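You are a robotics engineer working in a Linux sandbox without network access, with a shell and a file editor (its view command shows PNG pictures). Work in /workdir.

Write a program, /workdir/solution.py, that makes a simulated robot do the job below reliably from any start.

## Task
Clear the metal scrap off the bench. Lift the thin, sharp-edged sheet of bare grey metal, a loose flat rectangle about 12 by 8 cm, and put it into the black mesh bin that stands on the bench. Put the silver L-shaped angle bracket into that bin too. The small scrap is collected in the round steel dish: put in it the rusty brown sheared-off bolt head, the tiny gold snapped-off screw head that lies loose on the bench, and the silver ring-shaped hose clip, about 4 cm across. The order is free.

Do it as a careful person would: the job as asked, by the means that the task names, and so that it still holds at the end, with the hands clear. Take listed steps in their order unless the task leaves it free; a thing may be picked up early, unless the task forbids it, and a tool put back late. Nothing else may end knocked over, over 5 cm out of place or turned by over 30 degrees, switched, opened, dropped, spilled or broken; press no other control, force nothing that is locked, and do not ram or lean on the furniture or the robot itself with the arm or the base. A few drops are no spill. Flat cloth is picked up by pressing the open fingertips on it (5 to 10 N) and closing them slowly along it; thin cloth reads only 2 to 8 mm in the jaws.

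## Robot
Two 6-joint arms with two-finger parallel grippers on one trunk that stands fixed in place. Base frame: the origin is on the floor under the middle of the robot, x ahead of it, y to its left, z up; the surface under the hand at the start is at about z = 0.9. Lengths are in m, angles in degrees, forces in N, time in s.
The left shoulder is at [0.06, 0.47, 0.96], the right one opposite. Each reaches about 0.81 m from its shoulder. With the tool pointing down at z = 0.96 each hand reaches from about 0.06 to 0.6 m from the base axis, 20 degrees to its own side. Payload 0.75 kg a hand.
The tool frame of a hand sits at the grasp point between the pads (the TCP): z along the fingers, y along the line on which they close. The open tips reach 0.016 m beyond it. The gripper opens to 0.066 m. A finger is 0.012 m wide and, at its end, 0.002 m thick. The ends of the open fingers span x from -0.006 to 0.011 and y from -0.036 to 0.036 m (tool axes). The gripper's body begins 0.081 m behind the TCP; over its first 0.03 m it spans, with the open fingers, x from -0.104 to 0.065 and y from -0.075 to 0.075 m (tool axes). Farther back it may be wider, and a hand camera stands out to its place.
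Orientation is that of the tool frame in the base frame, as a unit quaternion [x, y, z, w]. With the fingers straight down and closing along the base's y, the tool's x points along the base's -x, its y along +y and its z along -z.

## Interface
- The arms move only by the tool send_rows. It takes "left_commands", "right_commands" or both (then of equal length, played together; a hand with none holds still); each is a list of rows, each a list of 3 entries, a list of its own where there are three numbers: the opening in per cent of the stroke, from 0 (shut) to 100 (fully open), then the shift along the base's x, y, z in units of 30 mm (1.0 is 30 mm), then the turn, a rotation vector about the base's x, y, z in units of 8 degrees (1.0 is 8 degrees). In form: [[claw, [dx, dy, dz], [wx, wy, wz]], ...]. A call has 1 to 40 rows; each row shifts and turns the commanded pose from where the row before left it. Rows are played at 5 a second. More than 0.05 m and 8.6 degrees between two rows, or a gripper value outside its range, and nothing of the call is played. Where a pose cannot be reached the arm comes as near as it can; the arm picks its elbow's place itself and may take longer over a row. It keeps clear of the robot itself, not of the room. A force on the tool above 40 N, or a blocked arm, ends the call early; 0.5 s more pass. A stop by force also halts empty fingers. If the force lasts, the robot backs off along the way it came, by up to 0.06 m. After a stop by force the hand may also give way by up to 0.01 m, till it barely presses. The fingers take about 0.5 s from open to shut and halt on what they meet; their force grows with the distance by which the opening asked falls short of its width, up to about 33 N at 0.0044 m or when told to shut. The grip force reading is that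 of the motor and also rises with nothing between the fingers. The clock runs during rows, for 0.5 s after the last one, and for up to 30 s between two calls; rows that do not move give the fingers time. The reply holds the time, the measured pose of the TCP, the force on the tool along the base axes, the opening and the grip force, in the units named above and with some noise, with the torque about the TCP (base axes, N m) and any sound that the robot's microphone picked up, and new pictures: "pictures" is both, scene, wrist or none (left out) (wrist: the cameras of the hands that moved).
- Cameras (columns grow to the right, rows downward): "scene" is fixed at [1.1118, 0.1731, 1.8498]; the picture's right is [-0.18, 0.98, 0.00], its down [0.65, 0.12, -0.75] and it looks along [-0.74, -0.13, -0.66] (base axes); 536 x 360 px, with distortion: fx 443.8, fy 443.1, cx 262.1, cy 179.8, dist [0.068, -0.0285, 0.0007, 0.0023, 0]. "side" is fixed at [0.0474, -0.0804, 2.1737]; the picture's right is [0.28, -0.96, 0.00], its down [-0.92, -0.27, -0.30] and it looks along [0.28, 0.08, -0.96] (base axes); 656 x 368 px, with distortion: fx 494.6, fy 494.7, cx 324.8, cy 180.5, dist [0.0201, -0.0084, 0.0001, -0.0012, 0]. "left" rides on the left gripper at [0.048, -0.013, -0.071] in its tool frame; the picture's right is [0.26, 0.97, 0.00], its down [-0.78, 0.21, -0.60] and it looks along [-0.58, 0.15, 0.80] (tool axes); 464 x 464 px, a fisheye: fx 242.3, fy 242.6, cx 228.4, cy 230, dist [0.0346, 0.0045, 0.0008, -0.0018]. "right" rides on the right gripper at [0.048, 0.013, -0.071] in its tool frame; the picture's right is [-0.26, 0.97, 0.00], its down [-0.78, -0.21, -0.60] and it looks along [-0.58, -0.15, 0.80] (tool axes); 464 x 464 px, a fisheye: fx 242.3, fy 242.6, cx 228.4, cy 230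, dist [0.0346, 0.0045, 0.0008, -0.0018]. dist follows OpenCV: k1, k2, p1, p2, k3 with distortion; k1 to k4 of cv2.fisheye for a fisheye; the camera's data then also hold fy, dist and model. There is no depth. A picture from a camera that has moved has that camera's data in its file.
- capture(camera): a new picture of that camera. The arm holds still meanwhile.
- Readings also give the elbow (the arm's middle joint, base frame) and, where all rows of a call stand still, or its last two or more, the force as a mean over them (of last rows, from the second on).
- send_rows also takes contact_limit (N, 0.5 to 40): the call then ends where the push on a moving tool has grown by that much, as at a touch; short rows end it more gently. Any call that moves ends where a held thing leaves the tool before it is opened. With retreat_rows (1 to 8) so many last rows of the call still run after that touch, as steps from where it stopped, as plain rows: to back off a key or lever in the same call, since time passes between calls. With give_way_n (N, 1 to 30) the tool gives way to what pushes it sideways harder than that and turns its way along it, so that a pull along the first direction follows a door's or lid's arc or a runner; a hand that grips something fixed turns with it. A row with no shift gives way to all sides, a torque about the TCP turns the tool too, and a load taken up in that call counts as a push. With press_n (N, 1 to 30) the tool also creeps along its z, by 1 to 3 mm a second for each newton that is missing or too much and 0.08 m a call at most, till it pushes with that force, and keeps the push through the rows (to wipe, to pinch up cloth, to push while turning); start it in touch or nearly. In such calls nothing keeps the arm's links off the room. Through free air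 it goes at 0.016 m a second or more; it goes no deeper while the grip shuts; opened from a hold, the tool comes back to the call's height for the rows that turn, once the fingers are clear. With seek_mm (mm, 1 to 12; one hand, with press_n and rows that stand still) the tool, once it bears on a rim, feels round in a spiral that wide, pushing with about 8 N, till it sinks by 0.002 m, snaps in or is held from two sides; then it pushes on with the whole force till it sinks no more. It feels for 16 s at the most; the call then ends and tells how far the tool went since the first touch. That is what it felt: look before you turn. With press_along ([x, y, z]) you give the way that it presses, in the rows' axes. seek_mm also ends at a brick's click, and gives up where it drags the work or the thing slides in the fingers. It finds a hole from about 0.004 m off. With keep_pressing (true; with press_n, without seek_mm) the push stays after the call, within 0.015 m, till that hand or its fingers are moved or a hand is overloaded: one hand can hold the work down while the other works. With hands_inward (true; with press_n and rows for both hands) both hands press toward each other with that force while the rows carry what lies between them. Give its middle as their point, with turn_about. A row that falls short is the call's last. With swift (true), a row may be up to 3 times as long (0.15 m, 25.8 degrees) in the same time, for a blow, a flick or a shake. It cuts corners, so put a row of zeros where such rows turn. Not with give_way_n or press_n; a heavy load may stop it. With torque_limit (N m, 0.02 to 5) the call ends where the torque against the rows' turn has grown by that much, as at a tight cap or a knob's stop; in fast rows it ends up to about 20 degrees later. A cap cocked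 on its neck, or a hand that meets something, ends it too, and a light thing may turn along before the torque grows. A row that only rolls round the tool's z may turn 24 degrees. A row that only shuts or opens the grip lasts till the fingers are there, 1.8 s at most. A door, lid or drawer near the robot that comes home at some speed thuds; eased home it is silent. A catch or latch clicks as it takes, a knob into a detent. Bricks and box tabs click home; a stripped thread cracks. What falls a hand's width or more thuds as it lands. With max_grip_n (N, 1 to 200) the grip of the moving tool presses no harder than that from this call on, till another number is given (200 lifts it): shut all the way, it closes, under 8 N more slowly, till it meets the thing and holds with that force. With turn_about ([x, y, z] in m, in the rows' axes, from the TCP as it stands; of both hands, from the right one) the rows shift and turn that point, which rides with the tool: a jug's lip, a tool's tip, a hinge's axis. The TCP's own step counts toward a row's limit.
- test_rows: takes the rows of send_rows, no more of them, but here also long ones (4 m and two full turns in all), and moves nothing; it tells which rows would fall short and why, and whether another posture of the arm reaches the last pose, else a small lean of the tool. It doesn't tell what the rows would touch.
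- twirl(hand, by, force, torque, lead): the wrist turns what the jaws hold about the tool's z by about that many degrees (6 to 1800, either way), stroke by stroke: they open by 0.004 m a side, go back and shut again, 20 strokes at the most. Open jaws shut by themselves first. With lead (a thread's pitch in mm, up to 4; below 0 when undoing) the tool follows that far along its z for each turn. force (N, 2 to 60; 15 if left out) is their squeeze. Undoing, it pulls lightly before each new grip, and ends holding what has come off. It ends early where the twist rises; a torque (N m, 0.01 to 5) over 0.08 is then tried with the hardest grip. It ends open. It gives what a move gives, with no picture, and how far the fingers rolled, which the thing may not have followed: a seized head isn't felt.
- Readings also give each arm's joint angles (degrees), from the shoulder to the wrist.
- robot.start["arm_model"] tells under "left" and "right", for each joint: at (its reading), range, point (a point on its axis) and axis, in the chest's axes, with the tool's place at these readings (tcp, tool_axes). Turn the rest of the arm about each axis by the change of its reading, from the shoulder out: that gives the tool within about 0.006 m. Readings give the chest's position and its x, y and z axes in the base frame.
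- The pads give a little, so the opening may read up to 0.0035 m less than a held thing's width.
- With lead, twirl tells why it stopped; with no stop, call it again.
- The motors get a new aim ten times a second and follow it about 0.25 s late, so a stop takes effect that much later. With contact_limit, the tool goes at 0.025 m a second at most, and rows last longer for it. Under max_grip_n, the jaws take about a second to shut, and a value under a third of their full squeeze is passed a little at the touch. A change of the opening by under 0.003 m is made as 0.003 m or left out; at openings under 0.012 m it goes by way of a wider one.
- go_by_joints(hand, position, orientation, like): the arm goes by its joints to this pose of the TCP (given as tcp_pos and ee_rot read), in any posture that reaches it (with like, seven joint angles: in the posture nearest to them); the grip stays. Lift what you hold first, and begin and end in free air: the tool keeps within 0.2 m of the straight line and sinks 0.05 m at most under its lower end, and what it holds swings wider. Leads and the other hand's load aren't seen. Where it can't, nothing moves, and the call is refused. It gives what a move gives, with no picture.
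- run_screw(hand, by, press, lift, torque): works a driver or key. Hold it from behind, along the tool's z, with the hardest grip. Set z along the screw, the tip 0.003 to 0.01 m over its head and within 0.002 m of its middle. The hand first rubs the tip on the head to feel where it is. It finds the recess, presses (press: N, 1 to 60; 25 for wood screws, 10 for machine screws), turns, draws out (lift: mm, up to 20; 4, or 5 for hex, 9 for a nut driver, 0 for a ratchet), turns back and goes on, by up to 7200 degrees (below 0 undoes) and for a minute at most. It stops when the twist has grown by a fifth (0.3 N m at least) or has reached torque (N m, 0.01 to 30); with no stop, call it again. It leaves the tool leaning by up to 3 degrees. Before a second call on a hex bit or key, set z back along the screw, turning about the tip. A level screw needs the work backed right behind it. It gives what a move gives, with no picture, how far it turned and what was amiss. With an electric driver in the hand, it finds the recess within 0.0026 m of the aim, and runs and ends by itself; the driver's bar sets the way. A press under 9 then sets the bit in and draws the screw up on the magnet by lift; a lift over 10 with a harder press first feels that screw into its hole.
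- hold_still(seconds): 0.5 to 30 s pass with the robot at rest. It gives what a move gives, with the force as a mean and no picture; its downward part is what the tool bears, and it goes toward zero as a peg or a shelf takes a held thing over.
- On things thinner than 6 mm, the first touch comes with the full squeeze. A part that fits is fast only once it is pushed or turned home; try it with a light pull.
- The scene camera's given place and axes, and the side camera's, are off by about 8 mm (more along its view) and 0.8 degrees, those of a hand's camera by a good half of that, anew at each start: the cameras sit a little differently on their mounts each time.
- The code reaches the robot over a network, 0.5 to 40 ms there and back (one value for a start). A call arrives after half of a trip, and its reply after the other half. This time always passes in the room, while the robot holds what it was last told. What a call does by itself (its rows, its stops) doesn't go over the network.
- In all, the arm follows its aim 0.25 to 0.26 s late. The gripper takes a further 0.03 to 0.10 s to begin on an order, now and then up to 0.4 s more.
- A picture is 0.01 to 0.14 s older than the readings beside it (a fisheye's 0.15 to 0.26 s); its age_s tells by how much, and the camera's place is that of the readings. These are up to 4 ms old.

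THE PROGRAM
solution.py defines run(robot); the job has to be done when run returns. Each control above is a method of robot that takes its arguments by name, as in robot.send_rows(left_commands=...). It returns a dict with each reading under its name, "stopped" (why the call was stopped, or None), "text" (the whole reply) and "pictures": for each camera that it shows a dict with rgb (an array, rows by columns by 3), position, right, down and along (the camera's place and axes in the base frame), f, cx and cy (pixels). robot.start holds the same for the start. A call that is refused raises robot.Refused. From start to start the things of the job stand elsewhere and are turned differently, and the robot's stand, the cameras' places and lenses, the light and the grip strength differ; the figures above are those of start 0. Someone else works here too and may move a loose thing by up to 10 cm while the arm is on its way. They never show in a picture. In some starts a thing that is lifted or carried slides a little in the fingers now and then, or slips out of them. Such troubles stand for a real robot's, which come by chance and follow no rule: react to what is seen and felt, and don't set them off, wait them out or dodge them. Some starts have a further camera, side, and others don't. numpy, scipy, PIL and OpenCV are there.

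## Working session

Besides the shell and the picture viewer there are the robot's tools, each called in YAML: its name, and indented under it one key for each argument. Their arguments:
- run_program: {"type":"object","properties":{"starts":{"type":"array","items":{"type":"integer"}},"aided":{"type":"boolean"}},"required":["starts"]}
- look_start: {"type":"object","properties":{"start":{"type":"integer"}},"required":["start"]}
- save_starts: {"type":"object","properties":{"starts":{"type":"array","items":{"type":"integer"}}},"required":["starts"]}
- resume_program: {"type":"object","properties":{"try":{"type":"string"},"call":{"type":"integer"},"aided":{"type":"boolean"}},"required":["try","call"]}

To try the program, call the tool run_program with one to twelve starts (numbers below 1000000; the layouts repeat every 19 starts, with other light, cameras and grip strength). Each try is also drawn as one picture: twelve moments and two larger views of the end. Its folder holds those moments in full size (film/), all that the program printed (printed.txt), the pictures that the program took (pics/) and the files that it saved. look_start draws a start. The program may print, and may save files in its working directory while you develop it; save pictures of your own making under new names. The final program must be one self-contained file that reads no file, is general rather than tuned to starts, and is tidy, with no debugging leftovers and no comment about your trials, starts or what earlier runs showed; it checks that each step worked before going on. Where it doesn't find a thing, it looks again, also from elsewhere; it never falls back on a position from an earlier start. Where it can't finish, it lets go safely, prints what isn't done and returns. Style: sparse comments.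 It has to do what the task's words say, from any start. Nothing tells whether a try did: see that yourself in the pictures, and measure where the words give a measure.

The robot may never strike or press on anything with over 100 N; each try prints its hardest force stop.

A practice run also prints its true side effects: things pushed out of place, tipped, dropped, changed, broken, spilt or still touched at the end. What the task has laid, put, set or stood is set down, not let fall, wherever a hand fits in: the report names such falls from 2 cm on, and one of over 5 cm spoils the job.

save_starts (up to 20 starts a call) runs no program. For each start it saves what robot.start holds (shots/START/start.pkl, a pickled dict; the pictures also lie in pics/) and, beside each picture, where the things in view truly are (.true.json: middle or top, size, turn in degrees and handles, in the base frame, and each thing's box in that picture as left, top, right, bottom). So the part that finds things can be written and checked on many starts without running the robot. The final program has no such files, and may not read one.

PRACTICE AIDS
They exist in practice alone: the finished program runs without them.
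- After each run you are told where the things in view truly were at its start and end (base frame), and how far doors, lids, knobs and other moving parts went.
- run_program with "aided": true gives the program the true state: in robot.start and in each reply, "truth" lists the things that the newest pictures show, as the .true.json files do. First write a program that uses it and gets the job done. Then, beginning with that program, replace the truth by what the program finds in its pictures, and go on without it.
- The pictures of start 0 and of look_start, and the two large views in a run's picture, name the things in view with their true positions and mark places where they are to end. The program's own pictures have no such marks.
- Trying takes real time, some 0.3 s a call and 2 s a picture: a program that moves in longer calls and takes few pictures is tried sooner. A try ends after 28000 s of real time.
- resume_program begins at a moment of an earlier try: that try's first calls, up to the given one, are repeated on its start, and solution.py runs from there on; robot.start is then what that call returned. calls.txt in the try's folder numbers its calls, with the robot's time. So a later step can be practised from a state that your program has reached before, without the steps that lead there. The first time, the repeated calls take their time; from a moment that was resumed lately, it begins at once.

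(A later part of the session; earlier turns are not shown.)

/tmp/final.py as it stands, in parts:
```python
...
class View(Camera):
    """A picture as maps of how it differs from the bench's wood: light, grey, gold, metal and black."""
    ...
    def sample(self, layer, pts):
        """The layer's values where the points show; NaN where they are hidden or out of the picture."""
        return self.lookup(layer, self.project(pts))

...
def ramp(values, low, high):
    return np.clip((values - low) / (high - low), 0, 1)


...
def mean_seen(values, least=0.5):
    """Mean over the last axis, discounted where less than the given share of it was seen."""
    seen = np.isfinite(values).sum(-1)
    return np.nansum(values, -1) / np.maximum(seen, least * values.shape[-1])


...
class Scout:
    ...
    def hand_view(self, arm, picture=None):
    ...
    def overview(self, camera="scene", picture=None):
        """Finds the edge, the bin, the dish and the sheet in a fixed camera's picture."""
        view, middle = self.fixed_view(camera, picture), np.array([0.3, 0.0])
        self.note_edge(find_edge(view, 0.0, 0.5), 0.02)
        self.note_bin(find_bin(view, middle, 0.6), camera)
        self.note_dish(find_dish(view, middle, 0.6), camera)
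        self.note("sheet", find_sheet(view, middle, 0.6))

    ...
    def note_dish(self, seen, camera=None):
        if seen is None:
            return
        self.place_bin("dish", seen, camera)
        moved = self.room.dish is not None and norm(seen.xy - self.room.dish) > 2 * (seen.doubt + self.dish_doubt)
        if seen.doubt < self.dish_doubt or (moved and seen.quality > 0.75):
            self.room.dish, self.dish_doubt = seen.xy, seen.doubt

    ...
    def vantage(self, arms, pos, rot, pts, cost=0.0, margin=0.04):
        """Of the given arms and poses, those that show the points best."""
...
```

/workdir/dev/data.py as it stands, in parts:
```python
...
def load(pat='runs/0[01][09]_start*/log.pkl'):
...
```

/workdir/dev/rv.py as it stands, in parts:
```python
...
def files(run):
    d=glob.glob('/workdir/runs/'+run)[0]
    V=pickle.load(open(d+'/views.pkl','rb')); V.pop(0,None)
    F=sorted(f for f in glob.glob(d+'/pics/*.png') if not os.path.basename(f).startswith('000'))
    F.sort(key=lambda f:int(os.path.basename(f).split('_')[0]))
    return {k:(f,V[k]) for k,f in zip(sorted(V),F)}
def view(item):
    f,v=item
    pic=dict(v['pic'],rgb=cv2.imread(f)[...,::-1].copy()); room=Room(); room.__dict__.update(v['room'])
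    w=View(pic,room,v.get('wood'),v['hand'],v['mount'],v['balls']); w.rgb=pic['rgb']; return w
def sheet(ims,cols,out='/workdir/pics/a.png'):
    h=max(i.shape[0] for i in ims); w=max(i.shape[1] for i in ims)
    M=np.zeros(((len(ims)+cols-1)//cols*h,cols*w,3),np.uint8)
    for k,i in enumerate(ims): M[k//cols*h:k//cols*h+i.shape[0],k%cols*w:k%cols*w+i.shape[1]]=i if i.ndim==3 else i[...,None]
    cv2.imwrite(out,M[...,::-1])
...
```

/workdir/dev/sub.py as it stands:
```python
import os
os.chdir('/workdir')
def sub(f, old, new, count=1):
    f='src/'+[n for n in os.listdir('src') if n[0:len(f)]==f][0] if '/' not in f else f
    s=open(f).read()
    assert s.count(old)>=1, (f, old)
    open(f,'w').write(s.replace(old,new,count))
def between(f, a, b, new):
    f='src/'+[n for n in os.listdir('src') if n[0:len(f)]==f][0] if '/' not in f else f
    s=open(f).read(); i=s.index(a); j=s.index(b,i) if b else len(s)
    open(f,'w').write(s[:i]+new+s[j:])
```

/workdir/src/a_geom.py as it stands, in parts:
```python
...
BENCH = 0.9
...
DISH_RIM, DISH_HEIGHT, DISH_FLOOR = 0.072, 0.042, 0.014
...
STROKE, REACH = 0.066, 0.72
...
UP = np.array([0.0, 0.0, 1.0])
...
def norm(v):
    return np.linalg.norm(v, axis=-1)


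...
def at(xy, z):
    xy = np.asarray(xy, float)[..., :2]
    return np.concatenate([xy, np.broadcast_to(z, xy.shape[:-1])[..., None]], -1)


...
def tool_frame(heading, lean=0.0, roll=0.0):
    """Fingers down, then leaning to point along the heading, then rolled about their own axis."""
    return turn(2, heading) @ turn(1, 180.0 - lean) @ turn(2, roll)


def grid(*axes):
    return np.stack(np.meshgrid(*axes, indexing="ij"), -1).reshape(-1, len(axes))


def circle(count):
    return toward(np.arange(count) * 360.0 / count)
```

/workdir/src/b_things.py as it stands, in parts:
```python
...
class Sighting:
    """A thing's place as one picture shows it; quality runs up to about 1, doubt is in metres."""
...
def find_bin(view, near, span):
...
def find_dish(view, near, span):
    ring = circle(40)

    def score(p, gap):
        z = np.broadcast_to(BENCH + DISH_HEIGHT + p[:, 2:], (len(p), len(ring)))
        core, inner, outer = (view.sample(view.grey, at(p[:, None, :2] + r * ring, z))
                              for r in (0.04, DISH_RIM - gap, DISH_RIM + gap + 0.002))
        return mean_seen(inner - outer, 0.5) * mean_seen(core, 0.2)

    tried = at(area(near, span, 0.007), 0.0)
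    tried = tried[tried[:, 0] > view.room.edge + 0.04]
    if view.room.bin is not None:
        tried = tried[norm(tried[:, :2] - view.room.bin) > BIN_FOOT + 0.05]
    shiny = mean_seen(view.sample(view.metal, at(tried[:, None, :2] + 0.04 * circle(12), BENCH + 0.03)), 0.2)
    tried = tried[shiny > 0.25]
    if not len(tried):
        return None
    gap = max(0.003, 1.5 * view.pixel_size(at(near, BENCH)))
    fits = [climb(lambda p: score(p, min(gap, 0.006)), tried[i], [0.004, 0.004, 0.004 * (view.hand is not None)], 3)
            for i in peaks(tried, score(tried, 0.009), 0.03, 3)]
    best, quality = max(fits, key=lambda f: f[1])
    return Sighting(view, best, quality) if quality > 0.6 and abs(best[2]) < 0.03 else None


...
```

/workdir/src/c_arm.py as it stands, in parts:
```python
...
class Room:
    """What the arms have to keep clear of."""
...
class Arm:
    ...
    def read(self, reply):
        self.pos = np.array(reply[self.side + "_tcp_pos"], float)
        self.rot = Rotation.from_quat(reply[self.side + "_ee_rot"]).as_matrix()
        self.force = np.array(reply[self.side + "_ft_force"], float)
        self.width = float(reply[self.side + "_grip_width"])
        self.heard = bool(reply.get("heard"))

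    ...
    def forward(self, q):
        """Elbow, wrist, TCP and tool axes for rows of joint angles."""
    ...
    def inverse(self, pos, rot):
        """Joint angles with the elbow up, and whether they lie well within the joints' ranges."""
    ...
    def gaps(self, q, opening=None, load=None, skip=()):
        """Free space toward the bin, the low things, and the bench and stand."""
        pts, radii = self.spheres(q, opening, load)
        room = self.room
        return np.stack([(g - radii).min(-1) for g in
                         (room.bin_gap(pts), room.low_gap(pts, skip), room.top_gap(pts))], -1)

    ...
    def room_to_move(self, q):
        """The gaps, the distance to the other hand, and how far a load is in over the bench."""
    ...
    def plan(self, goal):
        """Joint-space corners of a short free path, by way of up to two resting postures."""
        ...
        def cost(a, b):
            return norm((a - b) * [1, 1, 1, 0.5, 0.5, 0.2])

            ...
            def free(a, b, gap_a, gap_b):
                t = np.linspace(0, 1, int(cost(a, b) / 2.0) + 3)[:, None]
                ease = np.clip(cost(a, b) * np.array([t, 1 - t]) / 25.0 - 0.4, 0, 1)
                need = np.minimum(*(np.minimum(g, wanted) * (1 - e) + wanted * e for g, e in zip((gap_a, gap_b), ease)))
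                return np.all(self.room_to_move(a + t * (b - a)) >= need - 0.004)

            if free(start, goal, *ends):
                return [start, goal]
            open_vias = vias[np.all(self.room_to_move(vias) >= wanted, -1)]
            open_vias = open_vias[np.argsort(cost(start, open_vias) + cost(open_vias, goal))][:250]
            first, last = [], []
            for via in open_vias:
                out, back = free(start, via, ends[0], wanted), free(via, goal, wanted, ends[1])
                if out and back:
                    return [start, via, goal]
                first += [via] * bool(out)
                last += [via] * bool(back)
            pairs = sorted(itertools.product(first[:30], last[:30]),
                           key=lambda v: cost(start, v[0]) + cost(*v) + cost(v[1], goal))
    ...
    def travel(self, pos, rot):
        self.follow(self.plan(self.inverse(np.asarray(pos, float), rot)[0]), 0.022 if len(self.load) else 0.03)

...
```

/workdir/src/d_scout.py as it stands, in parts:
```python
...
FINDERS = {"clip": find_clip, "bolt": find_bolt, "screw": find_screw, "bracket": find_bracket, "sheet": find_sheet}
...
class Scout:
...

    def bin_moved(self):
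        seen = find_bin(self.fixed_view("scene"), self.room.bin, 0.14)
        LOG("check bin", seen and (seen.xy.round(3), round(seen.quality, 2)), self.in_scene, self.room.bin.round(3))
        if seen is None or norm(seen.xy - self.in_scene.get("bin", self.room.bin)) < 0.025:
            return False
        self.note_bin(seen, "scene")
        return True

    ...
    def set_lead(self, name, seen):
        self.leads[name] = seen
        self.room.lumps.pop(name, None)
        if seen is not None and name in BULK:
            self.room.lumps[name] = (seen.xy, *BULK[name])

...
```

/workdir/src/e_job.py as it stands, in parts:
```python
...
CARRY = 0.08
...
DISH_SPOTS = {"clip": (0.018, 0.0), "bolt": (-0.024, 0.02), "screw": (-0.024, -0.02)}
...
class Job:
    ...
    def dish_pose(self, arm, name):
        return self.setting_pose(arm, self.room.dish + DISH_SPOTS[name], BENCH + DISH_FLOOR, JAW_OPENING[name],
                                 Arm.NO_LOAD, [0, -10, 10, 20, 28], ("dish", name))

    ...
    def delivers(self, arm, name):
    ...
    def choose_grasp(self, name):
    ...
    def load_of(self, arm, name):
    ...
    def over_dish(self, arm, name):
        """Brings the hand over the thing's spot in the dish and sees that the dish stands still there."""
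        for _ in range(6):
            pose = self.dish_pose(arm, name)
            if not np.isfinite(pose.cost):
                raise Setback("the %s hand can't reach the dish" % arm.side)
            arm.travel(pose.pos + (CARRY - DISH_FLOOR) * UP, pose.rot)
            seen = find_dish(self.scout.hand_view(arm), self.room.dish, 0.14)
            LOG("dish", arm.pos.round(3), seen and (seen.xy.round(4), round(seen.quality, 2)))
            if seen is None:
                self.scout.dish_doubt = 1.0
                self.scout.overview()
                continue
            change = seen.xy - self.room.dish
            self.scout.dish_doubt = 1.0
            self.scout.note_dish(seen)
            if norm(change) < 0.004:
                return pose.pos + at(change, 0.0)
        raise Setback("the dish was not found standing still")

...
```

View /workdir/pics/a.png

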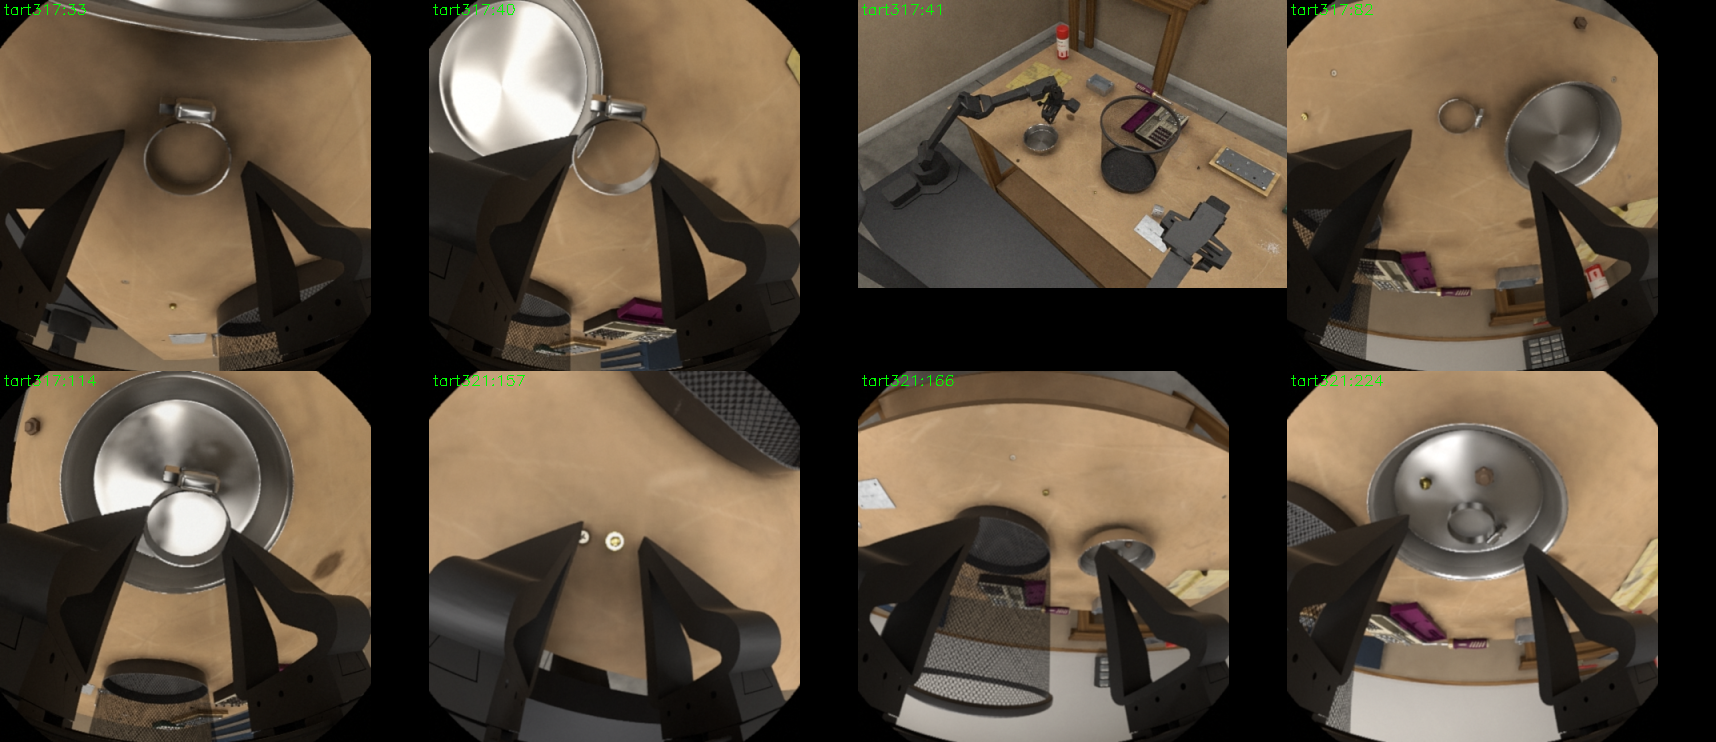

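```bash
cd /workdir && cat dev/plan_all.py; python - <<'EOF'
import sys; sys.path.insert(0,'/workdir/dev')
from rv import *
F=files('023_start317')
ims=[]
for k in (40,41):
    v=view(F[k]); print(v.room.dish, v.room.bin)
    s=find_dish(v,np.array([0.3,0]),0.6) if k==41 else find_dish(v,v.room.dish,0.14); print(s and (s.xy,s.quality))
    im=v.rgb.copy(); im[v.clear<0.5]//=2; ims.append(im)
    ring=circle(40); p=np.array([[0.46,0.218,0]]) if k==41 else np.array([[0.447,0.21,0]])
    def score(p, gap):
        z = np.broadcast_to(BENCH + DISH_HEIGHT + p[:, 2:], (len(p), len(ring)))
        core, inner, outer = (v.sample(v.grey, at(p[:, None, :2] + r * ring, z)) for r in (0.04, DISH_RIM - gap, DISH_RIM + gap + 0.002))
        print(mean_seen(inner - outer, 0.5), np.isfinite(inner-outer).mean(), mean_seen(core,0.2))
    score(p,0.005); print(mean_seen(v.sample(v.metal, at(p[:, None, :2] + 0.04 * circle(12), BENCH + 0.03)), 0.2))
sheet(ims,2)
EOF
```

```text
import pickle,json,glob,sys,time,numpy as np
src=''.join(open('/workdir/src/'+f).read() for f in('a_geom.py','b_see.py','b_things.py','c_arm.py','d_scout.py','e_job.py'))
def LOG(*a): pass
exec(src)
np.set_printoptions(suppress=True,linewidth=200,precision=2)
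NAMES=dict(sheet='box cover plate',bin='waste paper basket',bracket='angle bracket',bolt='sheared bolt head',dish='steel parts dish',screw='snapped screw head',clip='hose clip')
class R: pass
class Stop(Exception): pass
def lean(rot): return round(float(np.degrees(np.arccos(-rot[2,2]))))
for k in map(int,sys.argv[1:]) if sys.argv[1:] else range(19):
    r=R(); r.start=pickle.load(open(f'/workdir/shots/{k}/start.pkl','rb'))
    T={}
    for f in glob.glob(f'/workdir/shots/{k}/pics/*.true.json'):
        d=json.load(open(f)); d=d if isinstance(d,list) else d['things']
        for t in d:
            for a,n in NAMES.items():
                if t['name']==n: T[a]=t
    t0=time.time()
    job=Job(r); job.scout.begin(); room=job.room
    out=[k,round(time.time()-t0,1)]
    room.bin=np.array(T['bin']['centre'][:2]); room.dish=np.array(T['dish']['centre'][:2]); room.edge=T['sheet']['centre'][0]-0.13
    v=job.scout.first_views["left"]
    for n in FINDERS:
        y=T[n].get('yaw',T[n].get('turn',0))
        job.scout.set_lead(n,Sighting(v,T[n]['centre'],1.0,y+{'clip':-90}.get(n,0),'flat' if n=='bracket' else None))
    def go(self,pos,rot):
        c=self.plan(self.inverse(pos,rot)[0]); out.append(f'[{self.side[0]} {pos} l{lean(rot)} q{self.inverse(pos,rot)[0].round()} n{len(c)}]'); raise Stop
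    Arm.go=go
    for f in():
        try: f()
        except Stop: pass
    for n in FINDERS:
        if n=='sheet':
            job.room.lumps={}
            a,y=job.choose_pinch(job.scout.leads[n]); out.append(f'pinch {a.side[0]} {y:.2f}')
            e,l,rot=job.bin_poses(a,sheet_load(job.pinch_pose(a,0)[1])); out.append(f'z{l[2]:.2f} l{lean(rot)}')
        else:
            g=job.choose_grasp(n); out.append(f'{n} {g.arm.side[0]}{g.cost:.1f}/{lean(g.rot)*int(np.sign(-g.rot[2,0]))}{"" if job.delivers(g.arm,n) else " RELAY"}')
    print(*out,round(time.time()-t0,1))
[0.52 0.23] [ 0.582 -0.146]
None
[0.263] 0.15 [1.]
[0.932]
[0.52 0.23] [ 0.582 -0.146]
None
[0.756] 0.875 [0.918]
[0.104]
```

View /workdir/pics/a.png

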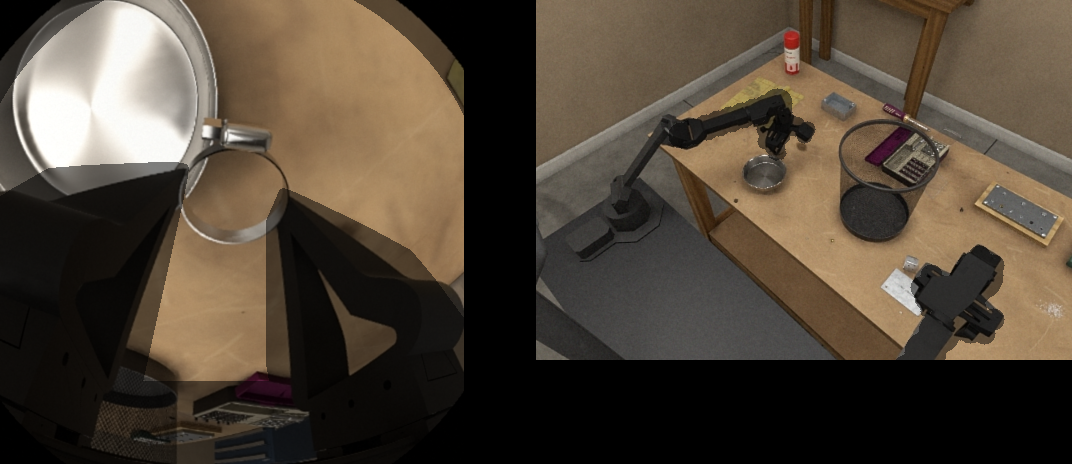

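```bash
cd /workdir && python - <<'EOF'
import sys; sys.path.insert(0,'/workdir/dev')
from sub import *
sub('b_t','''    shiny = mean_seen(view.sample(view.metal, at(tried[:, None, :2] + 0.04 * circle(12), BENCH + 0.03)), 0.2)
    tried = tried[shiny > 0.25]
''','''    steel = view.grey * ramp(view.light, -1.2, -0.7)
    tried = tried[mean_seen(view.sample(steel, at(tried[:, None, :2] + 0.04 * circle(12), BENCH + 0.03)), 0.2) > 0.4]
''')
sub('e','''                self.scout.dish_doubt = 1.0
                self.scout.overview()
                continue
            change = seen.xy - self.room.dish
            self.scout.dish_doubt = 1.0
            self.scout.note_dish(seen)
''','''                self.scout.recover_dish(arm)
                continue
            change = seen.xy - self.room.dish
            self.scout.dish_doubt = 1.0
            self.scout.note_dish(seen)
''')
sub('d','''    def bin_moved(self):
''','''    def recover_dish(self, arm):
        """Looks for a dish that has been moved: with the scene camera, else from higher up."""
        self.dish_doubt = 1.0
        self.overview()
        if self.dish_doubt == 1.0:
            x, y, z, heading = grid([-0.12, -0.06, 0], [-0.06, 0, 0.06], [0.15, 0.2], np.arange(0, 360, 30)).T
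            pos, rot = at(self.room.dish + np.c_[x, y], BENCH + z), tool_frame(heading, 10.0)
            around_dish = at(self.room.dish + 0.12 * circle(12), BENCH + DISH_HEIGHT)
            arm.travel(*self.vantage([arm], pos, rot, around_dish)[1:])
            self.note_dish(find_dish(self.hand_view(arm), self.room.dish, 0.2))

    def bin_moved(self):
''')
sub('c','''            open_vias = vias[np.all(self.room_to_move(vias) >= wanted, -1)]
            open_vias = open_vias[np.argsort(cost(start, open_vias) + cost(open_vias, goal))][:250]
''','''            open_vias = vias[np.all(self.room_to_move(vias) >= wanted, -1)]
            open_vias = open_vias[np.argsort(cost(start, open_vias) + cost(open_vias, goal))][:250]
''')
EOF
cat > dev/t28.py <<'EOF'
import sys; sys.path.insert(0,'/workdir/dev')
from rv import *
np.seterr(invalid='ignore')
def LOG(*a): pass
import rv; rv.LOG=LOG
bad=0;n=0
for d in sorted(glob.glob('/workdir/shots/*')):
    st=pickle.load(open(d+'/start.pkl','rb'))
    for cam in ('scene','side'):
        if cam not in st['pictures']: continue
        T=json.load(open(glob.glob(d+f'/pics/*{cam}.true.json')[0])); T=T if isinstance(T,list) else T['things']
        t=[x for x in T if x['name']=='steel parts dish']
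        room=Room(); v=View(st['pictures'][cam],room)
        b=find_bin(v,np.array([0.3,0]),0.6); room.bin=b and b.xy
        s=find_dish(v,np.array([0.3,0]),0.6); n+=1
        if s is None or not t or norm(s.xy-t[0]['centre'][:2])>0.04: bad+=1; print(d,cam,s and (s.xy,s.quality),t and t[0]['centre'])
print(n,bad)
n=0;miss=0
for d in sorted(glob.glob('/workdir/runs/023_*')):
    F=files(os.path.basename(d))
    for k in F:
        if F[k][1]['hand'] is None:
            v=view(F[k]); s=find_dish(v,np.array([0.3,0]),0.6); n+=1
            if s is None: miss+=1
            elif norm(s.xy-v.room.dish)>0.035: print(d[-8:],k,s.xy,round(s.quality,2),v.room.dish)
print(n,miss)
EOF
python dev/t28.py
```

```text
/workdir/shots/10 scene (array([ 0.761, -0.437]), 0.619879684978705) [0.492, 0.338, 0.921]
/workdir/shots/18 scene None [0.5, 0.37, 0.921]
/workdir/shots/4 scene None [0.549, 0.228, 0.921]
/workdir/shots/7 scene (array([ 0.793, -0.467]), 0.6108717918395996) [0.486, 0.419, 0.921]
38 4
start317 41 [0.459 0.218] 0.7 [0.52 0.23]
start317 45 [0.46  0.218] 0.69 [0.52 0.23]
start317 49 [0.459 0.218] 0.7 [0.52 0.23]
start317 53 [0.459 0.218] 0.69 [0.52 0.23]
start317 57 [0.458 0.219] 0.69 [0.52 0.23]
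start317 61 [0.46  0.218] 0.72 [0.52 0.23]
start321 27 [0.555 0.352] 0.95 [0.531 0.326]
start322 51 [ 0.812 -0.461] 0.62 [0.495 0.375]
start332 81 [0.5   0.162] 0.79 [0.475 0.135]
start332 136 [0.5   0.162] 0.78 [0.47  0.136]
start332 143 [0.501 0.162] 0.78 [0.47  0.136]
start332 151 [0.501 0.162] 0.77 [0.47  0.136]
start332 159 [0.501 0.162] 0.8 [0.47  0.136]
start332 167 [0.5   0.161] 0.79 [0.47  0.136]
start332 268 [0.501 0.162] 0.76 [0.469 0.134]
start332 281 [0.501 0.162] 0.76 [0.469 0.134]
start332 285 [0.501 0.162] 0.76 [0.469 0.134]
start332 397 [0.501 0.162] 0.76 [0.469 0.134]
start332 402 [0.501 0.162] 0.76 [0.469 0.134]
123 10
```

```bash
cd /workdir && python - <<'EOF'
import sys; sys.path.insert(0,'/workdir/dev')
from sub import *
sub('b_t','''    tried = tried[tried[:, 0] > view.room.edge + 0.04]
''','''    tried = tried[(tried[:, 0] > view.room.edge + 0.04) & (tried[:, 0] < REACH - 0.04)]
''')
EOF
cat > dev/plan_low.py <<'EOF'
import pickle,json,glob,sys,time,numpy as np
src=''.join(open('/workdir/src/'+f).read() for f in('a_geom.py','b_see.py','b_things.py','c_arm.py','d_scout.py','e_job.py'))
def LOG(*a): pass
exec(src)
np.set_printoptions(suppress=True,linewidth=200,precision=2)
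NAMES=dict(sheet='box cover plate',bin='waste paper basket',bracket='angle bracket',bolt='sheared bolt head',dish='steel parts dish',screw='snapped screw head',clip='hose clip')
class R: pass
class V: hand=None
for k in map(int,sys.argv[1:]) if sys.argv[1:] else range(19):
    r=R(); r.start=pickle.load(open(f'/workdir/shots/{k}/start.pkl','rb'))
    T={}
    for f in glob.glob(f'/workdir/shots/{k}/pics/*.true.json'):
        d=json.load(open(f)); d=d if isinstance(d,list) else d['things']
        for t in d:
            for a,n in NAMES.items():
                if t['name']==n: T[a]=t
    job=Job(r); room=job.room; out=[k]
    room.bin=np.array(T['bin']['centre'][:2]); room.dish=np.array(T['dish']['centre'][:2]); room.edge=T['sheet']['centre'][0]-0.13
    for n in T:
        if n in FINDERS: job.scout.set_lead(n,Sighting(V,T[n]['centre'],1.0,T[n].get('yaw',T[n].get('turn',0))+{'clip':-90}.get(n,0),'flat' if n=='bracket' else None))
    for n in DISH_SPOTS:
        if n not in T: continue
        g=job.choose_grasp(n); a=g.arm
        a.pos=g.pos.copy(); a.rot=a.aim_rot=g.rot; a.load=job.load_of(a,n); a.width=0.01+0.03*(n=='clip'); job.scout.set_lead(n,None)
        a.pos=a.aim=g.pos+CARRY*UP
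        if job.delivers(a,n):
            p=job.dish_pose(a,n); t0=time.time()
            c=a.plan(a.inverse(p.pos+(CARRY-DISH_FLOOR)*UP,p.rot)[0])
            q=np.vstack([np.linspace(x,y,20) for x,y in zip(c,c[1:])]); P=a.forward(q)[2]
            out.append(f'{n} n{len(c)} z{P[:,2].max():.2f} len{norm(np.diff(P,axis=0)).sum():.2f} bin{a.gaps(q)[:,0].min():.3f} x{P[:,0].min()-room.edge:.2f} t{time.time()-t0:.0f} |')
        else: out.append(n+' relay |')
        a.load=Arm.NO_LOAD; a.pos=a.aim=a.home[0].copy(); a.rot=a.aim_rot=a.home[1]
    print(*out)
EOF
python dev/plan_low.py
```

```text
0 clip n3 z1.00 len0.24 bin0.052 x0.03 t0 | bolt n2 z1.00 len0.13 bin0.062 x0.09 t0 | screw n3 z1.20 len0.49 bin0.043 x0.01 t0 |
1 clip n3 z1.00 len0.33 bin0.044 x0.02 t0 | bolt n2 z1.00 len0.16 bin0.187 x0.05 t0 | screw n2 z1.00 len0.18 bin0.089 x0.07 t0 |
2 clip n3 z1.08 len0.31 bin0.052 x0.06 t0 | bolt n2 z1.00 len0.14 bin0.138 x0.08 t0 | screw n3 z1.20 len0.52 bin0.044 x0.06 t0 |
3 clip n3 z1.20 len0.57 bin0.042 x0.02 t1 | bolt n2 z1.00 len0.13 bin0.066 x0.11 t0 | screw n4 z1.33 len0.89 bin0.031 x0.04 t1 |
4 clip n2 z1.00 len0.26 bin0.062 x0.07 t0 | bolt n2 z1.00 len0.19 bin0.068 x0.15 t0 | screw n2 z1.00 len0.28 bin0.061 x0.03 t0 |
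5 clip n2 z1.00 len0.23 bin0.080 x0.04 t0 | bolt n2 z1.00 len0.11 bin0.188 x0.10 t0 | screw n3 z1.08 len0.32 bin0.044 x0.05 t0 |
6 clip n2 z1.00 len0.15 bin0.079 x0.12 t0 | bolt n2 z1.00 len0.10 bin0.160 x0.13 t0 | screw n3 z1.33 len0.79 bin0.044 x0.01 t0 |
7 clip n3 z1.08 len0.38 bin0.043 x0.08 t0 | bolt n2 z1.00 len0.16 bin0.134 x0.08 t0 | screw n3 z1.00 len0.29 bin0.066 x0.01 t0 |
8 clip n3 z1.08 len0.41 bin0.049 x0.05 t0 | bolt n2 z1.00 len0.13 bin0.195 x0.08 t0 | screw n3 z1.20 len0.60 bin0.046 x0.05 t0 |
9 clip n2 z1.00 len0.16 bin0.056 x0.09 t0 | bolt n2 z1.01 len0.18 bin0.117 x0.04 t0 | screw relay |
10 clip n3 z1.00 len0.28 bin0.046 x0.03 t0 | bolt n2 z1.00 len0.15 bin0.061 x0.07 t0 | screw n3 z1.00 len0.33 bin0.042 x0.10 t0 |
11 clip n3 z1.33 len0.78 bin0.042 x0.02 t0 | bolt n2 z1.01 len0.20 bin0.094 x0.05 t0 | screw n2 z1.00 len0.16 bin0.068 x0.09 t0 |
12 clip n2 z1.00 len0.18 bin0.051 x0.19 t0 | bolt n2 z1.00 len0.16 bin0.177 x0.04 t0 | screw n2 z1.00 len0.24 bin0.116 x0.00 t0 |
13 clip n2 z1.00 len0.18 bin0.055 x0.14 t0 | bolt n2 z1.00 len0.20 bin0.191 x0.02 t0 | screw n3 z1.00 len0.39 bin0.036 x0.08 t0 |
14 clip n3 z1.00 len0.20 bin0.045 x0.08 t0 | bolt n2 z1.00 len0.16 bin0.099 x0.18 t0 | screw n3 z1.00 len0.19 bin0.050 x0.11 t0 |
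15 clip n3 z1.08 len0.40 bin0.055 x0.03 t0 | bolt n2 z1.00 len0.16 bin0.058 x0.20 t0 | screw n2 z1.00 len0.20 bin0.046 x0.12 t0 |
16 clip n2 z1.00 len0.20 bin0.110 x0.14 t0 | bolt n2 z1.00 len0.12 bin0.254 x0.11 t0 | screw n2 z1.00 len0.26 bin0.101 x0.07 t0 |
17 clip n3 z1.08 len0.32 bin0.043 x0.04 t0 | bolt n2 z1.00 len0.09 bin0.064 x0.21 t0 | screw n4 z1.20 len0.57 bin0.041 x0.07 t1 |
18 clip n2 z1.00 len0.14 bin0.063 x0.13 t0 | bolt n2 z1.01 len0.23 bin0.081 x0.01 t0 | screw n3 z1.08 len0.36 bin0.048 x0.01 t0 |
```

```bash
cd /workdir && ls && wc -l src/* && cat mk.sh && cat dev/plan_low.py && sed -n 1,400p src/c_arm*
```

```text
dev
mk.sh
mkfinal.py
pics
runs
shots
solution.py
src
start0
tab.py
   76 src/a_geom.py
  187 src/b_see.py
  319 src/b_things.py
  286 src/c_arm.py
  227 src/d_scout.py
  559 src/e_job.py
 1654 total
#!/bin/sh
cd /workdir && cat src/a_geom.py src/b_see.py src/b_things.py src/c_arm.py src/d_scout.py src/e_job.py dev/log.py > solution.py && python -c "import ast;ast.parse(open('solution.py').read())" && wc -l solution.py
import pickle,json,glob,sys,time,numpy as np
src=''.join(open('/workdir/src/'+f).read() for f in('a_geom.py','b_see.py','b_things.py','c_arm.py','d_scout.py','e_job.py'))
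def LOG(*a): pass
exec(src)
np.set_printoptions(suppress=True,linewidth=200,precision=2)
NAMES=dict(sheet='box cover plate',bin='waste paper basket',bracket='angle bracket',bolt='sheared bolt head',dish='steel parts dish',screw='snapped screw head',clip='hose clip')
class R: pass
class V: hand=None
for k in map(int,sys.argv[1:]) if sys.argv[1:] else range(19):
    r=R(); r.start=pickle.load(open(f'/workdir/shots/{k}/start.pkl','rb'))
    T={}
    for f in glob.glob(f'/workdir/shots/{k}/pics/*.true.json'):
        d=json.load(open(f)); d=d if isinstance(d,list) else d['things']
        for t in d:
            for a,n in NAMES.items():
                if t['name']==n: T[a]=t
    job=Job(r); room=job.room; out=[k]
    room.bin=np.array(T['bin']['centre'][:2]); room.dish=np.array(T['dish']['centre'][:2]); room.edge=T['sheet']['centre'][0]-0.13
    for n in T:
        if n in FINDERS: job.scout.set_lead(n,Sighting(V,T[n]['centre'],1.0,T[n].get('yaw',T[n].get('turn',0))+{'clip':-90}.get(n,0),'flat' if n=='bracket' else None))
    for n in DISH_SPOTS:
        if n not in T: continue
        g=job.choose_grasp(n); a=g.arm
        a.pos=g.pos.copy(); a.rot=a.aim_rot=g.rot; a.load=job.load_of(a,n); a.width=0.01+0.03*(n=='clip'); job.scout.set_lead(n,None)
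        a.pos=a.aim=g.pos+CARRY*UP
        if job.delivers(a,n):
            p=job.dish_pose(a,n); t0=time.time()
            c=a.plan(a.inverse(p.pos+(CARRY-DISH_FLOOR)*UP,p.rot)[0])
            q=np.vstack([np.linspace(x,y,20) for x,y in zip(c,c[1:])]); P=a.forward(q)[2]
            out.append(f'{n} n{len(c)} z{P[:,2].max():.2f} len{norm(np.diff(P,axis=0)).sum():.2f} bin{a.gaps(q)[:,0].min():.3f} x{P[:,0].min()-room.edge:.2f} t{time.time()-t0:.0f} |')
        else: out.append(n+' relay |')
        a.load=Arm.NO_LOAD; a.pos=a.aim=a.home[0].copy(); a.rot=a.aim_rot=a.home[1]
    print(*out)

# ---------------------------------------------------------------- arms

class Room:
    """What the arms have to keep clear of."""

    def __init__(self):
        self.bin = None
        self.dish = None
        self.edge = STAND_FRONT + 0.05
        self.lumps = {}

    def bin_gap(self, pts):
        if self.bin is None:
            return np.full(pts.shape[:-1], 1.0)
        here = np.stack([norm(pts[..., :2] - self.bin) - BIN_FOOT, pts[..., 2] - BENCH], -1)
        wall = np.array([BIN_RIM - BIN_FOOT, BIN_HEIGHT])
        along = np.clip(here @ wall / (wall @ wall), 0, 1)
        return norm(here - along[..., None] * wall) - 0.004

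    def low_gap(self, pts, skip=()):
        """Distance to the dish and to what lies about, each taken as an upright cylinder."""
        lumps = dict(self.lumps)
        if self.dish is not None:
            lumps["dish"] = (self.dish, DISH_RIM + 0.003, DISH_HEIGHT)
        gap = np.full(pts.shape[:-1], 1.0)
        for name, (xy, radius, height) in lumps.items():
            if name not in skip:
                gap = np.minimum(gap, corner_gap(norm(pts[..., :2] - xy) - radius, pts[..., 2] - BENCH - height))
        return gap

    def top_gap(self, pts):
        bench = corner_gap(self.edge - pts[..., 0], pts[..., 2] - BENCH)
        stand = corner_gap(pts[..., 0] - STAND_FRONT, pts[..., 2] - STAND_TOP)
        return np.minimum(bench, stand)


def corner_gap(a, b):
    return np.where((a > 0) & (b > 0), np.hypot(a, b), np.maximum(a, b))


class Arm:
    LIMITS = np.array([[-150, 150], [-98, 66], [10, 170], [-160, 160], [12, 122], [-162, 162]], float)
    BODY = np.array([
        [0.017, 0.06, -0.09, 0.02], [-0.017, 0.06, -0.09, 0.02], [0.017, -0.06, -0.09, 0.02],
        [-0.017, -0.06, -0.09, 0.02], [0, 0.025, -0.09, 0.034], [0, -0.025, -0.09, 0.034],
        [0.046, 0, -0.08, 0.023], [-0.098, 0.014, -0.117, 0.02], [-0.098, -0.014, -0.117, 0.02],
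        [-0.06, 0, -0.128, 0.026], [0, 0, -0.13, 0.036], [0, 0, -0.165, 0.042], [0, 0, -0.2, 0.043]])
    NO_LOAD = np.zeros((0, 4))

    def __init__(self, robot, side, room):
        self.robot, self.side, self.room = robot, side, room
        model = robot.start["arm_model"][side]
        joints = np.array(model["point"], float)
        upper = joints[3] - joints[1]
        self.shoulder = joints[1] + robot.start["chest position"]
        self.lengths = norm(upper), norm(joints[5] - joints[3]), norm(model["tcp"] - joints[5])
        self.crank = math.degrees(math.atan2(upper[0], upper[2])) - model["at"][1]
        self.other = None
        self.claw = 100.0
        self.load = self.NO_LOAD
        self.taken_at = None
        self.read(robot.start)
        self.aim, self.aim_rot = self.pos.copy(), self.rot.copy()
        self.home = self.pos.copy(), self.rot.copy()

    def read(self, reply):
        self.pos = np.array(reply[self.side + "_tcp_pos"], float)
        self.rot = Rotation.from_quat(reply[self.side + "_ee_rot"]).as_matrix()
        self.force = np.array(reply[self.side + "_ft_force"], float)
        self.width = float(reply[self.side + "_grip_width"])
        self.heard = bool(reply.get("heard"))

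    def heading_to(self, xy):
        return float(bearing(xy[:2] - self.shoulder[:2]))

    def forward(self, q):
        """Elbow, wrist, TCP and tool axes for rows of joint angles."""
        waist = turn(2, q[..., 0])
        elbow = self.shoulder + self.lengths[0] * (waist @ turn(1, q[..., 1] + self.crank))[..., 2]
        fore = waist @ turn(1, q[..., 1] + q[..., 2])
        wrist = elbow + self.lengths[1] * fore[..., 2]
        rot = fore @ turn(2, q[..., 3]) @ turn(1, q[..., 4]) @ turn(2, q[..., 5])
        return elbow, wrist, wrist + self.lengths[2] * rot[..., 2], rot

    def inverse(self, pos, rot):
        """Joint angles with the elbow up, and whether they lie well within the joints' ranges."""
        a, b, c = self.lengths
        w = pos - c * rot[..., 2] - self.shoulder
        d = norm(w)
        bend = np.arccos(np.clip((d * d - a * a - b * b) / (2 * a * b), -1, 1))
        upper = np.arctan2(norm(w[..., :2]), w[..., 2]) - np.arctan2(b * np.sin(bend), a + b * np.cos(bend))
        waist, fore = bearing(w), np.degrees(upper + bend)
        m = np.swapaxes(turn(2, waist) @ turn(1, fore), -1, -2) @ rot
        lift = np.degrees(upper) - self.crank
        q = np.stack([waist, lift, fore - lift, bearing(m[..., 2]),
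                      np.degrees(np.arccos(np.clip(m[..., 2, 2], -1, 1))),
                      np.degrees(np.arctan2(m[..., 2, 1], -m[..., 2, 0]))], -1)
        return q, self.within(q) & (d < a + b - 0.008) & (norm(w[..., :2]) > 0.09)

    def unstretched(self, pos, rot):
        """The place itself, or the nearest one that the arm is long enough for."""
        a, b, c = self.lengths
        w = pos - c * rot[:, 2] - self.shoulder
        return pos - w * max(0.0, 1 - (a + b - 0.004) / norm(w))

    def within(self, q):
        return np.all((q >= self.LIMITS[:, 0]) & (q <= self.LIMITS[:, 1]), -1)

    def spheres(self, q, opening=None, load=None):
        """Centres and radii of balls that cover the forearm, the hand and its load."""
        half = (self.width if opening is None else opening) / 2
        fingers = [[0, s * (half + y), z, r] for s in (-1, 1)
                   for y, z, r in ((0.001, 0.01, 0.007), (0.004, -0.01, 0.013), (0.012, -0.042, 0.026))]
        hand = np.vstack([fingers, self.BODY, self.load if load is None else load])
        elbow, wrist, pos, rot = self.forward(q)
        steps = np.linspace(0, 0.88, 8)[:, None]
        fore = elbow[..., None, :] + steps * (wrist - elbow)[..., None, :]
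        centres = np.concatenate([pos[..., None, :] + hand[:, :3] @ np.swapaxes(rot, -1, -2), fore], -2)
        return centres, np.concatenate([hand[:, 3], np.full(len(steps), 0.035)])

    def gaps(self, q, opening=None, load=None, skip=()):
        """Free space toward the bin, the low things, and the bench and stand."""
        pts, radii = self.spheres(q, opening, load)
        room = self.room
        return np.stack([(g - radii).min(-1) for g in
                         (room.bin_gap(pts), room.low_gap(pts, skip), room.top_gap(pts))], -1)

    def rate(self, pos, rot, opening=STROKE, load=NO_LOAD, skip=(), margin=0.018):
        """How awkward each pose is for this arm; infinite where it can't be taken safely."""
        q, reached = self.inverse(pos, rot)
        cost = np.full(reached.shape, np.inf)
        q = q[reached]
        to_bin, to_things, _ = self.gaps(q, opening, load, skip).T
        strain = np.maximum([(0.07 - to_bin) / 0.02, (0.015 - to_things) / 0.007, (45 - q[:, 2]) / 15,
                             np.abs(q[:, 3]) / 120, np.abs(q[:, 5]) / 120], 0)
        cost[reached] = np.where((to_bin > margin) & (to_things > 0), (strain ** 2).sum(0), np.inf)
        return cost

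    def turn_cost(self, rot):
        return norm(turn_between(self.aim_rot, rot)) / 120

    def room_to_move(self, q):
        """The gaps, the distance to the other hand, and how far a load is in over the bench."""
        _, _, tcp, rot = self.forward(q)
        apart = norm(tcp - self.other.pos) - 0.24
        over_bench = np.ones_like(apart)
        if len(self.load):
            over_bench = (tcp + rot @ self.load[:, :3].mean(0))[..., 0] - self.room.edge
        return np.concatenate([self.gaps(q), apart[..., None], over_bench[..., None]], -1)

    def plan(self, goal):
        """Joint-space corners of a short free path, by way of up to two resting postures."""
        start = self.inverse(self.aim, self.aim_rot)[0]
        ends = self.room_to_move(np.array([start, goal]))
        reach, height, lean, heading = grid([0.22, 0.32, 0.42, 0.5], [1.0, 1.08, 1.2, 1.33], [0, 30, 65],
                                            np.linspace(start[0], goal[0], 5).tolist()
                                            + [start[0] - 20, start[0] + 20, goal[0] - 20, goal[0] + 20]).T
        vias, ok = self.inverse(at(self.shoulder[:2] + reach[:, None] * toward(heading), height),
                                tool_frame(heading, lean))
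        vias = vias[ok]
        vias = np.vstack([np.c_[vias[:, :5], np.full(len(vias), roll)] for roll in (start[5], goal[5])])

        def cost(a, b):
            return norm((a - b) * [1, 1, 1, 0.5, 0.5, 0.2])

        for margin, over_bench in ((0.045, 0.05), (0.03, 0.05), (0.025, 0.025), (0.018, -1.0)):
            wanted = np.array([margin, 0.03, 0.03, 0.03, over_bench])

            def free(a, b, gap_a, gap_b):
                t = np.linspace(0, 1, int(cost(a, b) / 2.0) + 3)[:, None]
                ease = np.clip(cost(a, b) * np.array([t, 1 - t]) / 25.0 - 0.4, 0, 1)
                need = np.minimum(*(np.minimum(g, wanted) * (1 - e) + wanted * e for g, e in zip((gap_a, gap_b), ease)))
                return np.all(self.room_to_move(a + t * (b - a)) >= need - 0.004)

            if free(start, goal, *ends):
                return [start, goal]
            open_vias = vias[np.all(self.room_to_move(vias) >= wanted, -1)]
            open_vias = open_vias[np.argsort(cost(start, open_vias) + cost(open_vias, goal))][:250]
            first, last = [], []
            for via in open_vias:
                out, back = free(start, via, ends[0], wanted), free(via, goal, wanted, ends[1])
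                if out and back:
                    return [start, via, goal]
                first += [via] * bool(out)
                last += [via] * bool(back)
            pairs = sorted(itertools.product(first[:30], last[:30]),
                           key=lambda v: cost(start, v[0]) + cost(*v) + cost(v[1], goal))
            for a, b in pairs[:300]:
                if free(a, b, wanted, wanted):
                    return [start, a, b, goal]
        raise Setback("no free path for the %s arm" % self.side)

    def play(self, poses, **options):
        """Sends the poses as rows, then a row of rest."""
        poses = [(self.unstretched(pos, rot), rot) for pos, rot in poses]
        poses.append(poses[-1])
        for i in range(0, len(poses), 40):
            rows, before = [], (self.aim, self.aim_rot)
            for pos, rot in poses[i:i + 40]:
                rows.append([self.claw, ((pos - self.aim) / 0.03).tolist(),
                             (turn_between(self.aim_rot, rot) / 8.0).tolist()])
                self.aim, self.aim_rot = pos, rot
            try:
                reply = self.robot.send_rows(**{self.side + "_commands": rows}, **options)
            except self.robot.Refused as refusal:
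                self.aim, self.aim_rot = before
                raise Setback("a move of the %s arm was refused: %s" % (self.side, refusal))
            self.read(reply)
            if reply["stopped"] or "out of reach" in reply["text"] or norm(self.aim - self.pos) > 0.055:
                LOG("TEXT", reply["text"], self.aim, self.pos)
                self.aim, self.aim_rot = self.pos.copy(), self.rot.copy()
                raise Setback("the %s arm did not get there (%s)" % (self.side, reply["stopped"] or "out of reach"))
        return reply

    def follow(self, corners, step=0.03):
        poses = []
        for a, b in zip(corners, corners[1:]):
            _, _, pos, rot = self.forward(np.linspace(a, b, 25))
            swing = max(norm(turn_between(r0, r1)) for r0, r1 in zip(rot, rot[1:]))
            count = math.ceil(24 * max(norm(np.diff(pos, axis=0)).max() / step, swing / 7.0, 0.01))
            _, _, pos, rot = self.forward(np.linspace(a, b, count + 1)[1:])
            poses += list(zip(pos, rot)) + [(pos[-1], rot[-1])]
        self.play(poses[:-1])

    def travel(self, pos, rot):
        self.follow(self.plan(self.inverse(np.asarray(pos, float), rot)[0]), 0.022 if len(self.load) else 0.03)

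    def shift(self, by, step=0.015):
        """Moves the aim along a straight line."""
        count = max(1, math.ceil(norm(by) / step))
        self.play((self.aim + np.asarray(by) * (i + 1) / count, self.aim_rot) for i in range(count))

    def settle(self, pos, tolerance=0.002, tries=3):
        """Works the soft arm to a place by its readings."""
        for _ in range(tries):
            if norm(pos - self.pos) > tolerance:
                self.shift(pos - self.pos)

    def sink(self, pos):
        """Goes over a place by the readings, and down toward its height if it is above that."""
        self.shift(np.minimum(pos - self.pos, [np.inf, np.inf, 0.0]), 0.012)

    def rise(self, z):
        """Goes straight up till the readings show that height."""
        self.shift(max(z - self.aim[2], 0.0) * UP, 0.012)
        for _ in range(2):
            if self.pos[2] < z - 0.004:
                self.shift((z - self.pos[2]) * UP)

    def feel(self, way, expected, early=0.012, late=0.014):
        """Creeps along a line till something holds the hand back, eases off, and tells if that was where expected."""
        trail = []
        for _ in range(40):
            aside = expected - self.pos
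            ahead = aside @ way
            if ahead < -late:
                break
            trail.append(((self.aim - self.pos) @ way, self.pos @ way, -self.force @ way))
            LOG("feel", round(ahead * 1e3, 1), np.round(np.array(trail[-1]) * [1e3, 1e3, 1], 1), np.round((aside - ahead * way) * 1e3, 1))
            if len(trail) > 2:
                lag, gone, push = np.subtract(trail[-1], trail[-3])
                touched = gone < 0.0018 and push > 3.0 or gone < 0.0006 and trail[-1][0] > 0.009
                blocked = gone < 0.005 and push > 5.0 and trail[-1][2] > 21.0
                if blocked or touched and ahead < early:
                    self.shift(-lag * way)
                    return ahead < early
            stride = np.clip((ahead - early) / 2, 0.003, 0.012)
            self.shift(stride * way + np.clip(0.6 * (aside - ahead * way), -0.004, 0.004))
        return False

    def jaws(self, opening):
        self.claw = float(np.clip(100.0 * opening / STROKE, 0, 100))
        self.play([(self.aim, self.aim_rot)] * 3)

    def shut(self, gently):
        self.claw = 0.0
        self.play([(self.aim, self.aim_rot)] * (7 if gently else 2), max_grip_n=10 if gently else 200)

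    def park(self):
        if norm(self.aim - self.home[0]) > 0.001:
            self.travel(*self.home)

    def go(self, pos, rot):
        self.other.park()
        self.travel(pos, rot)
```

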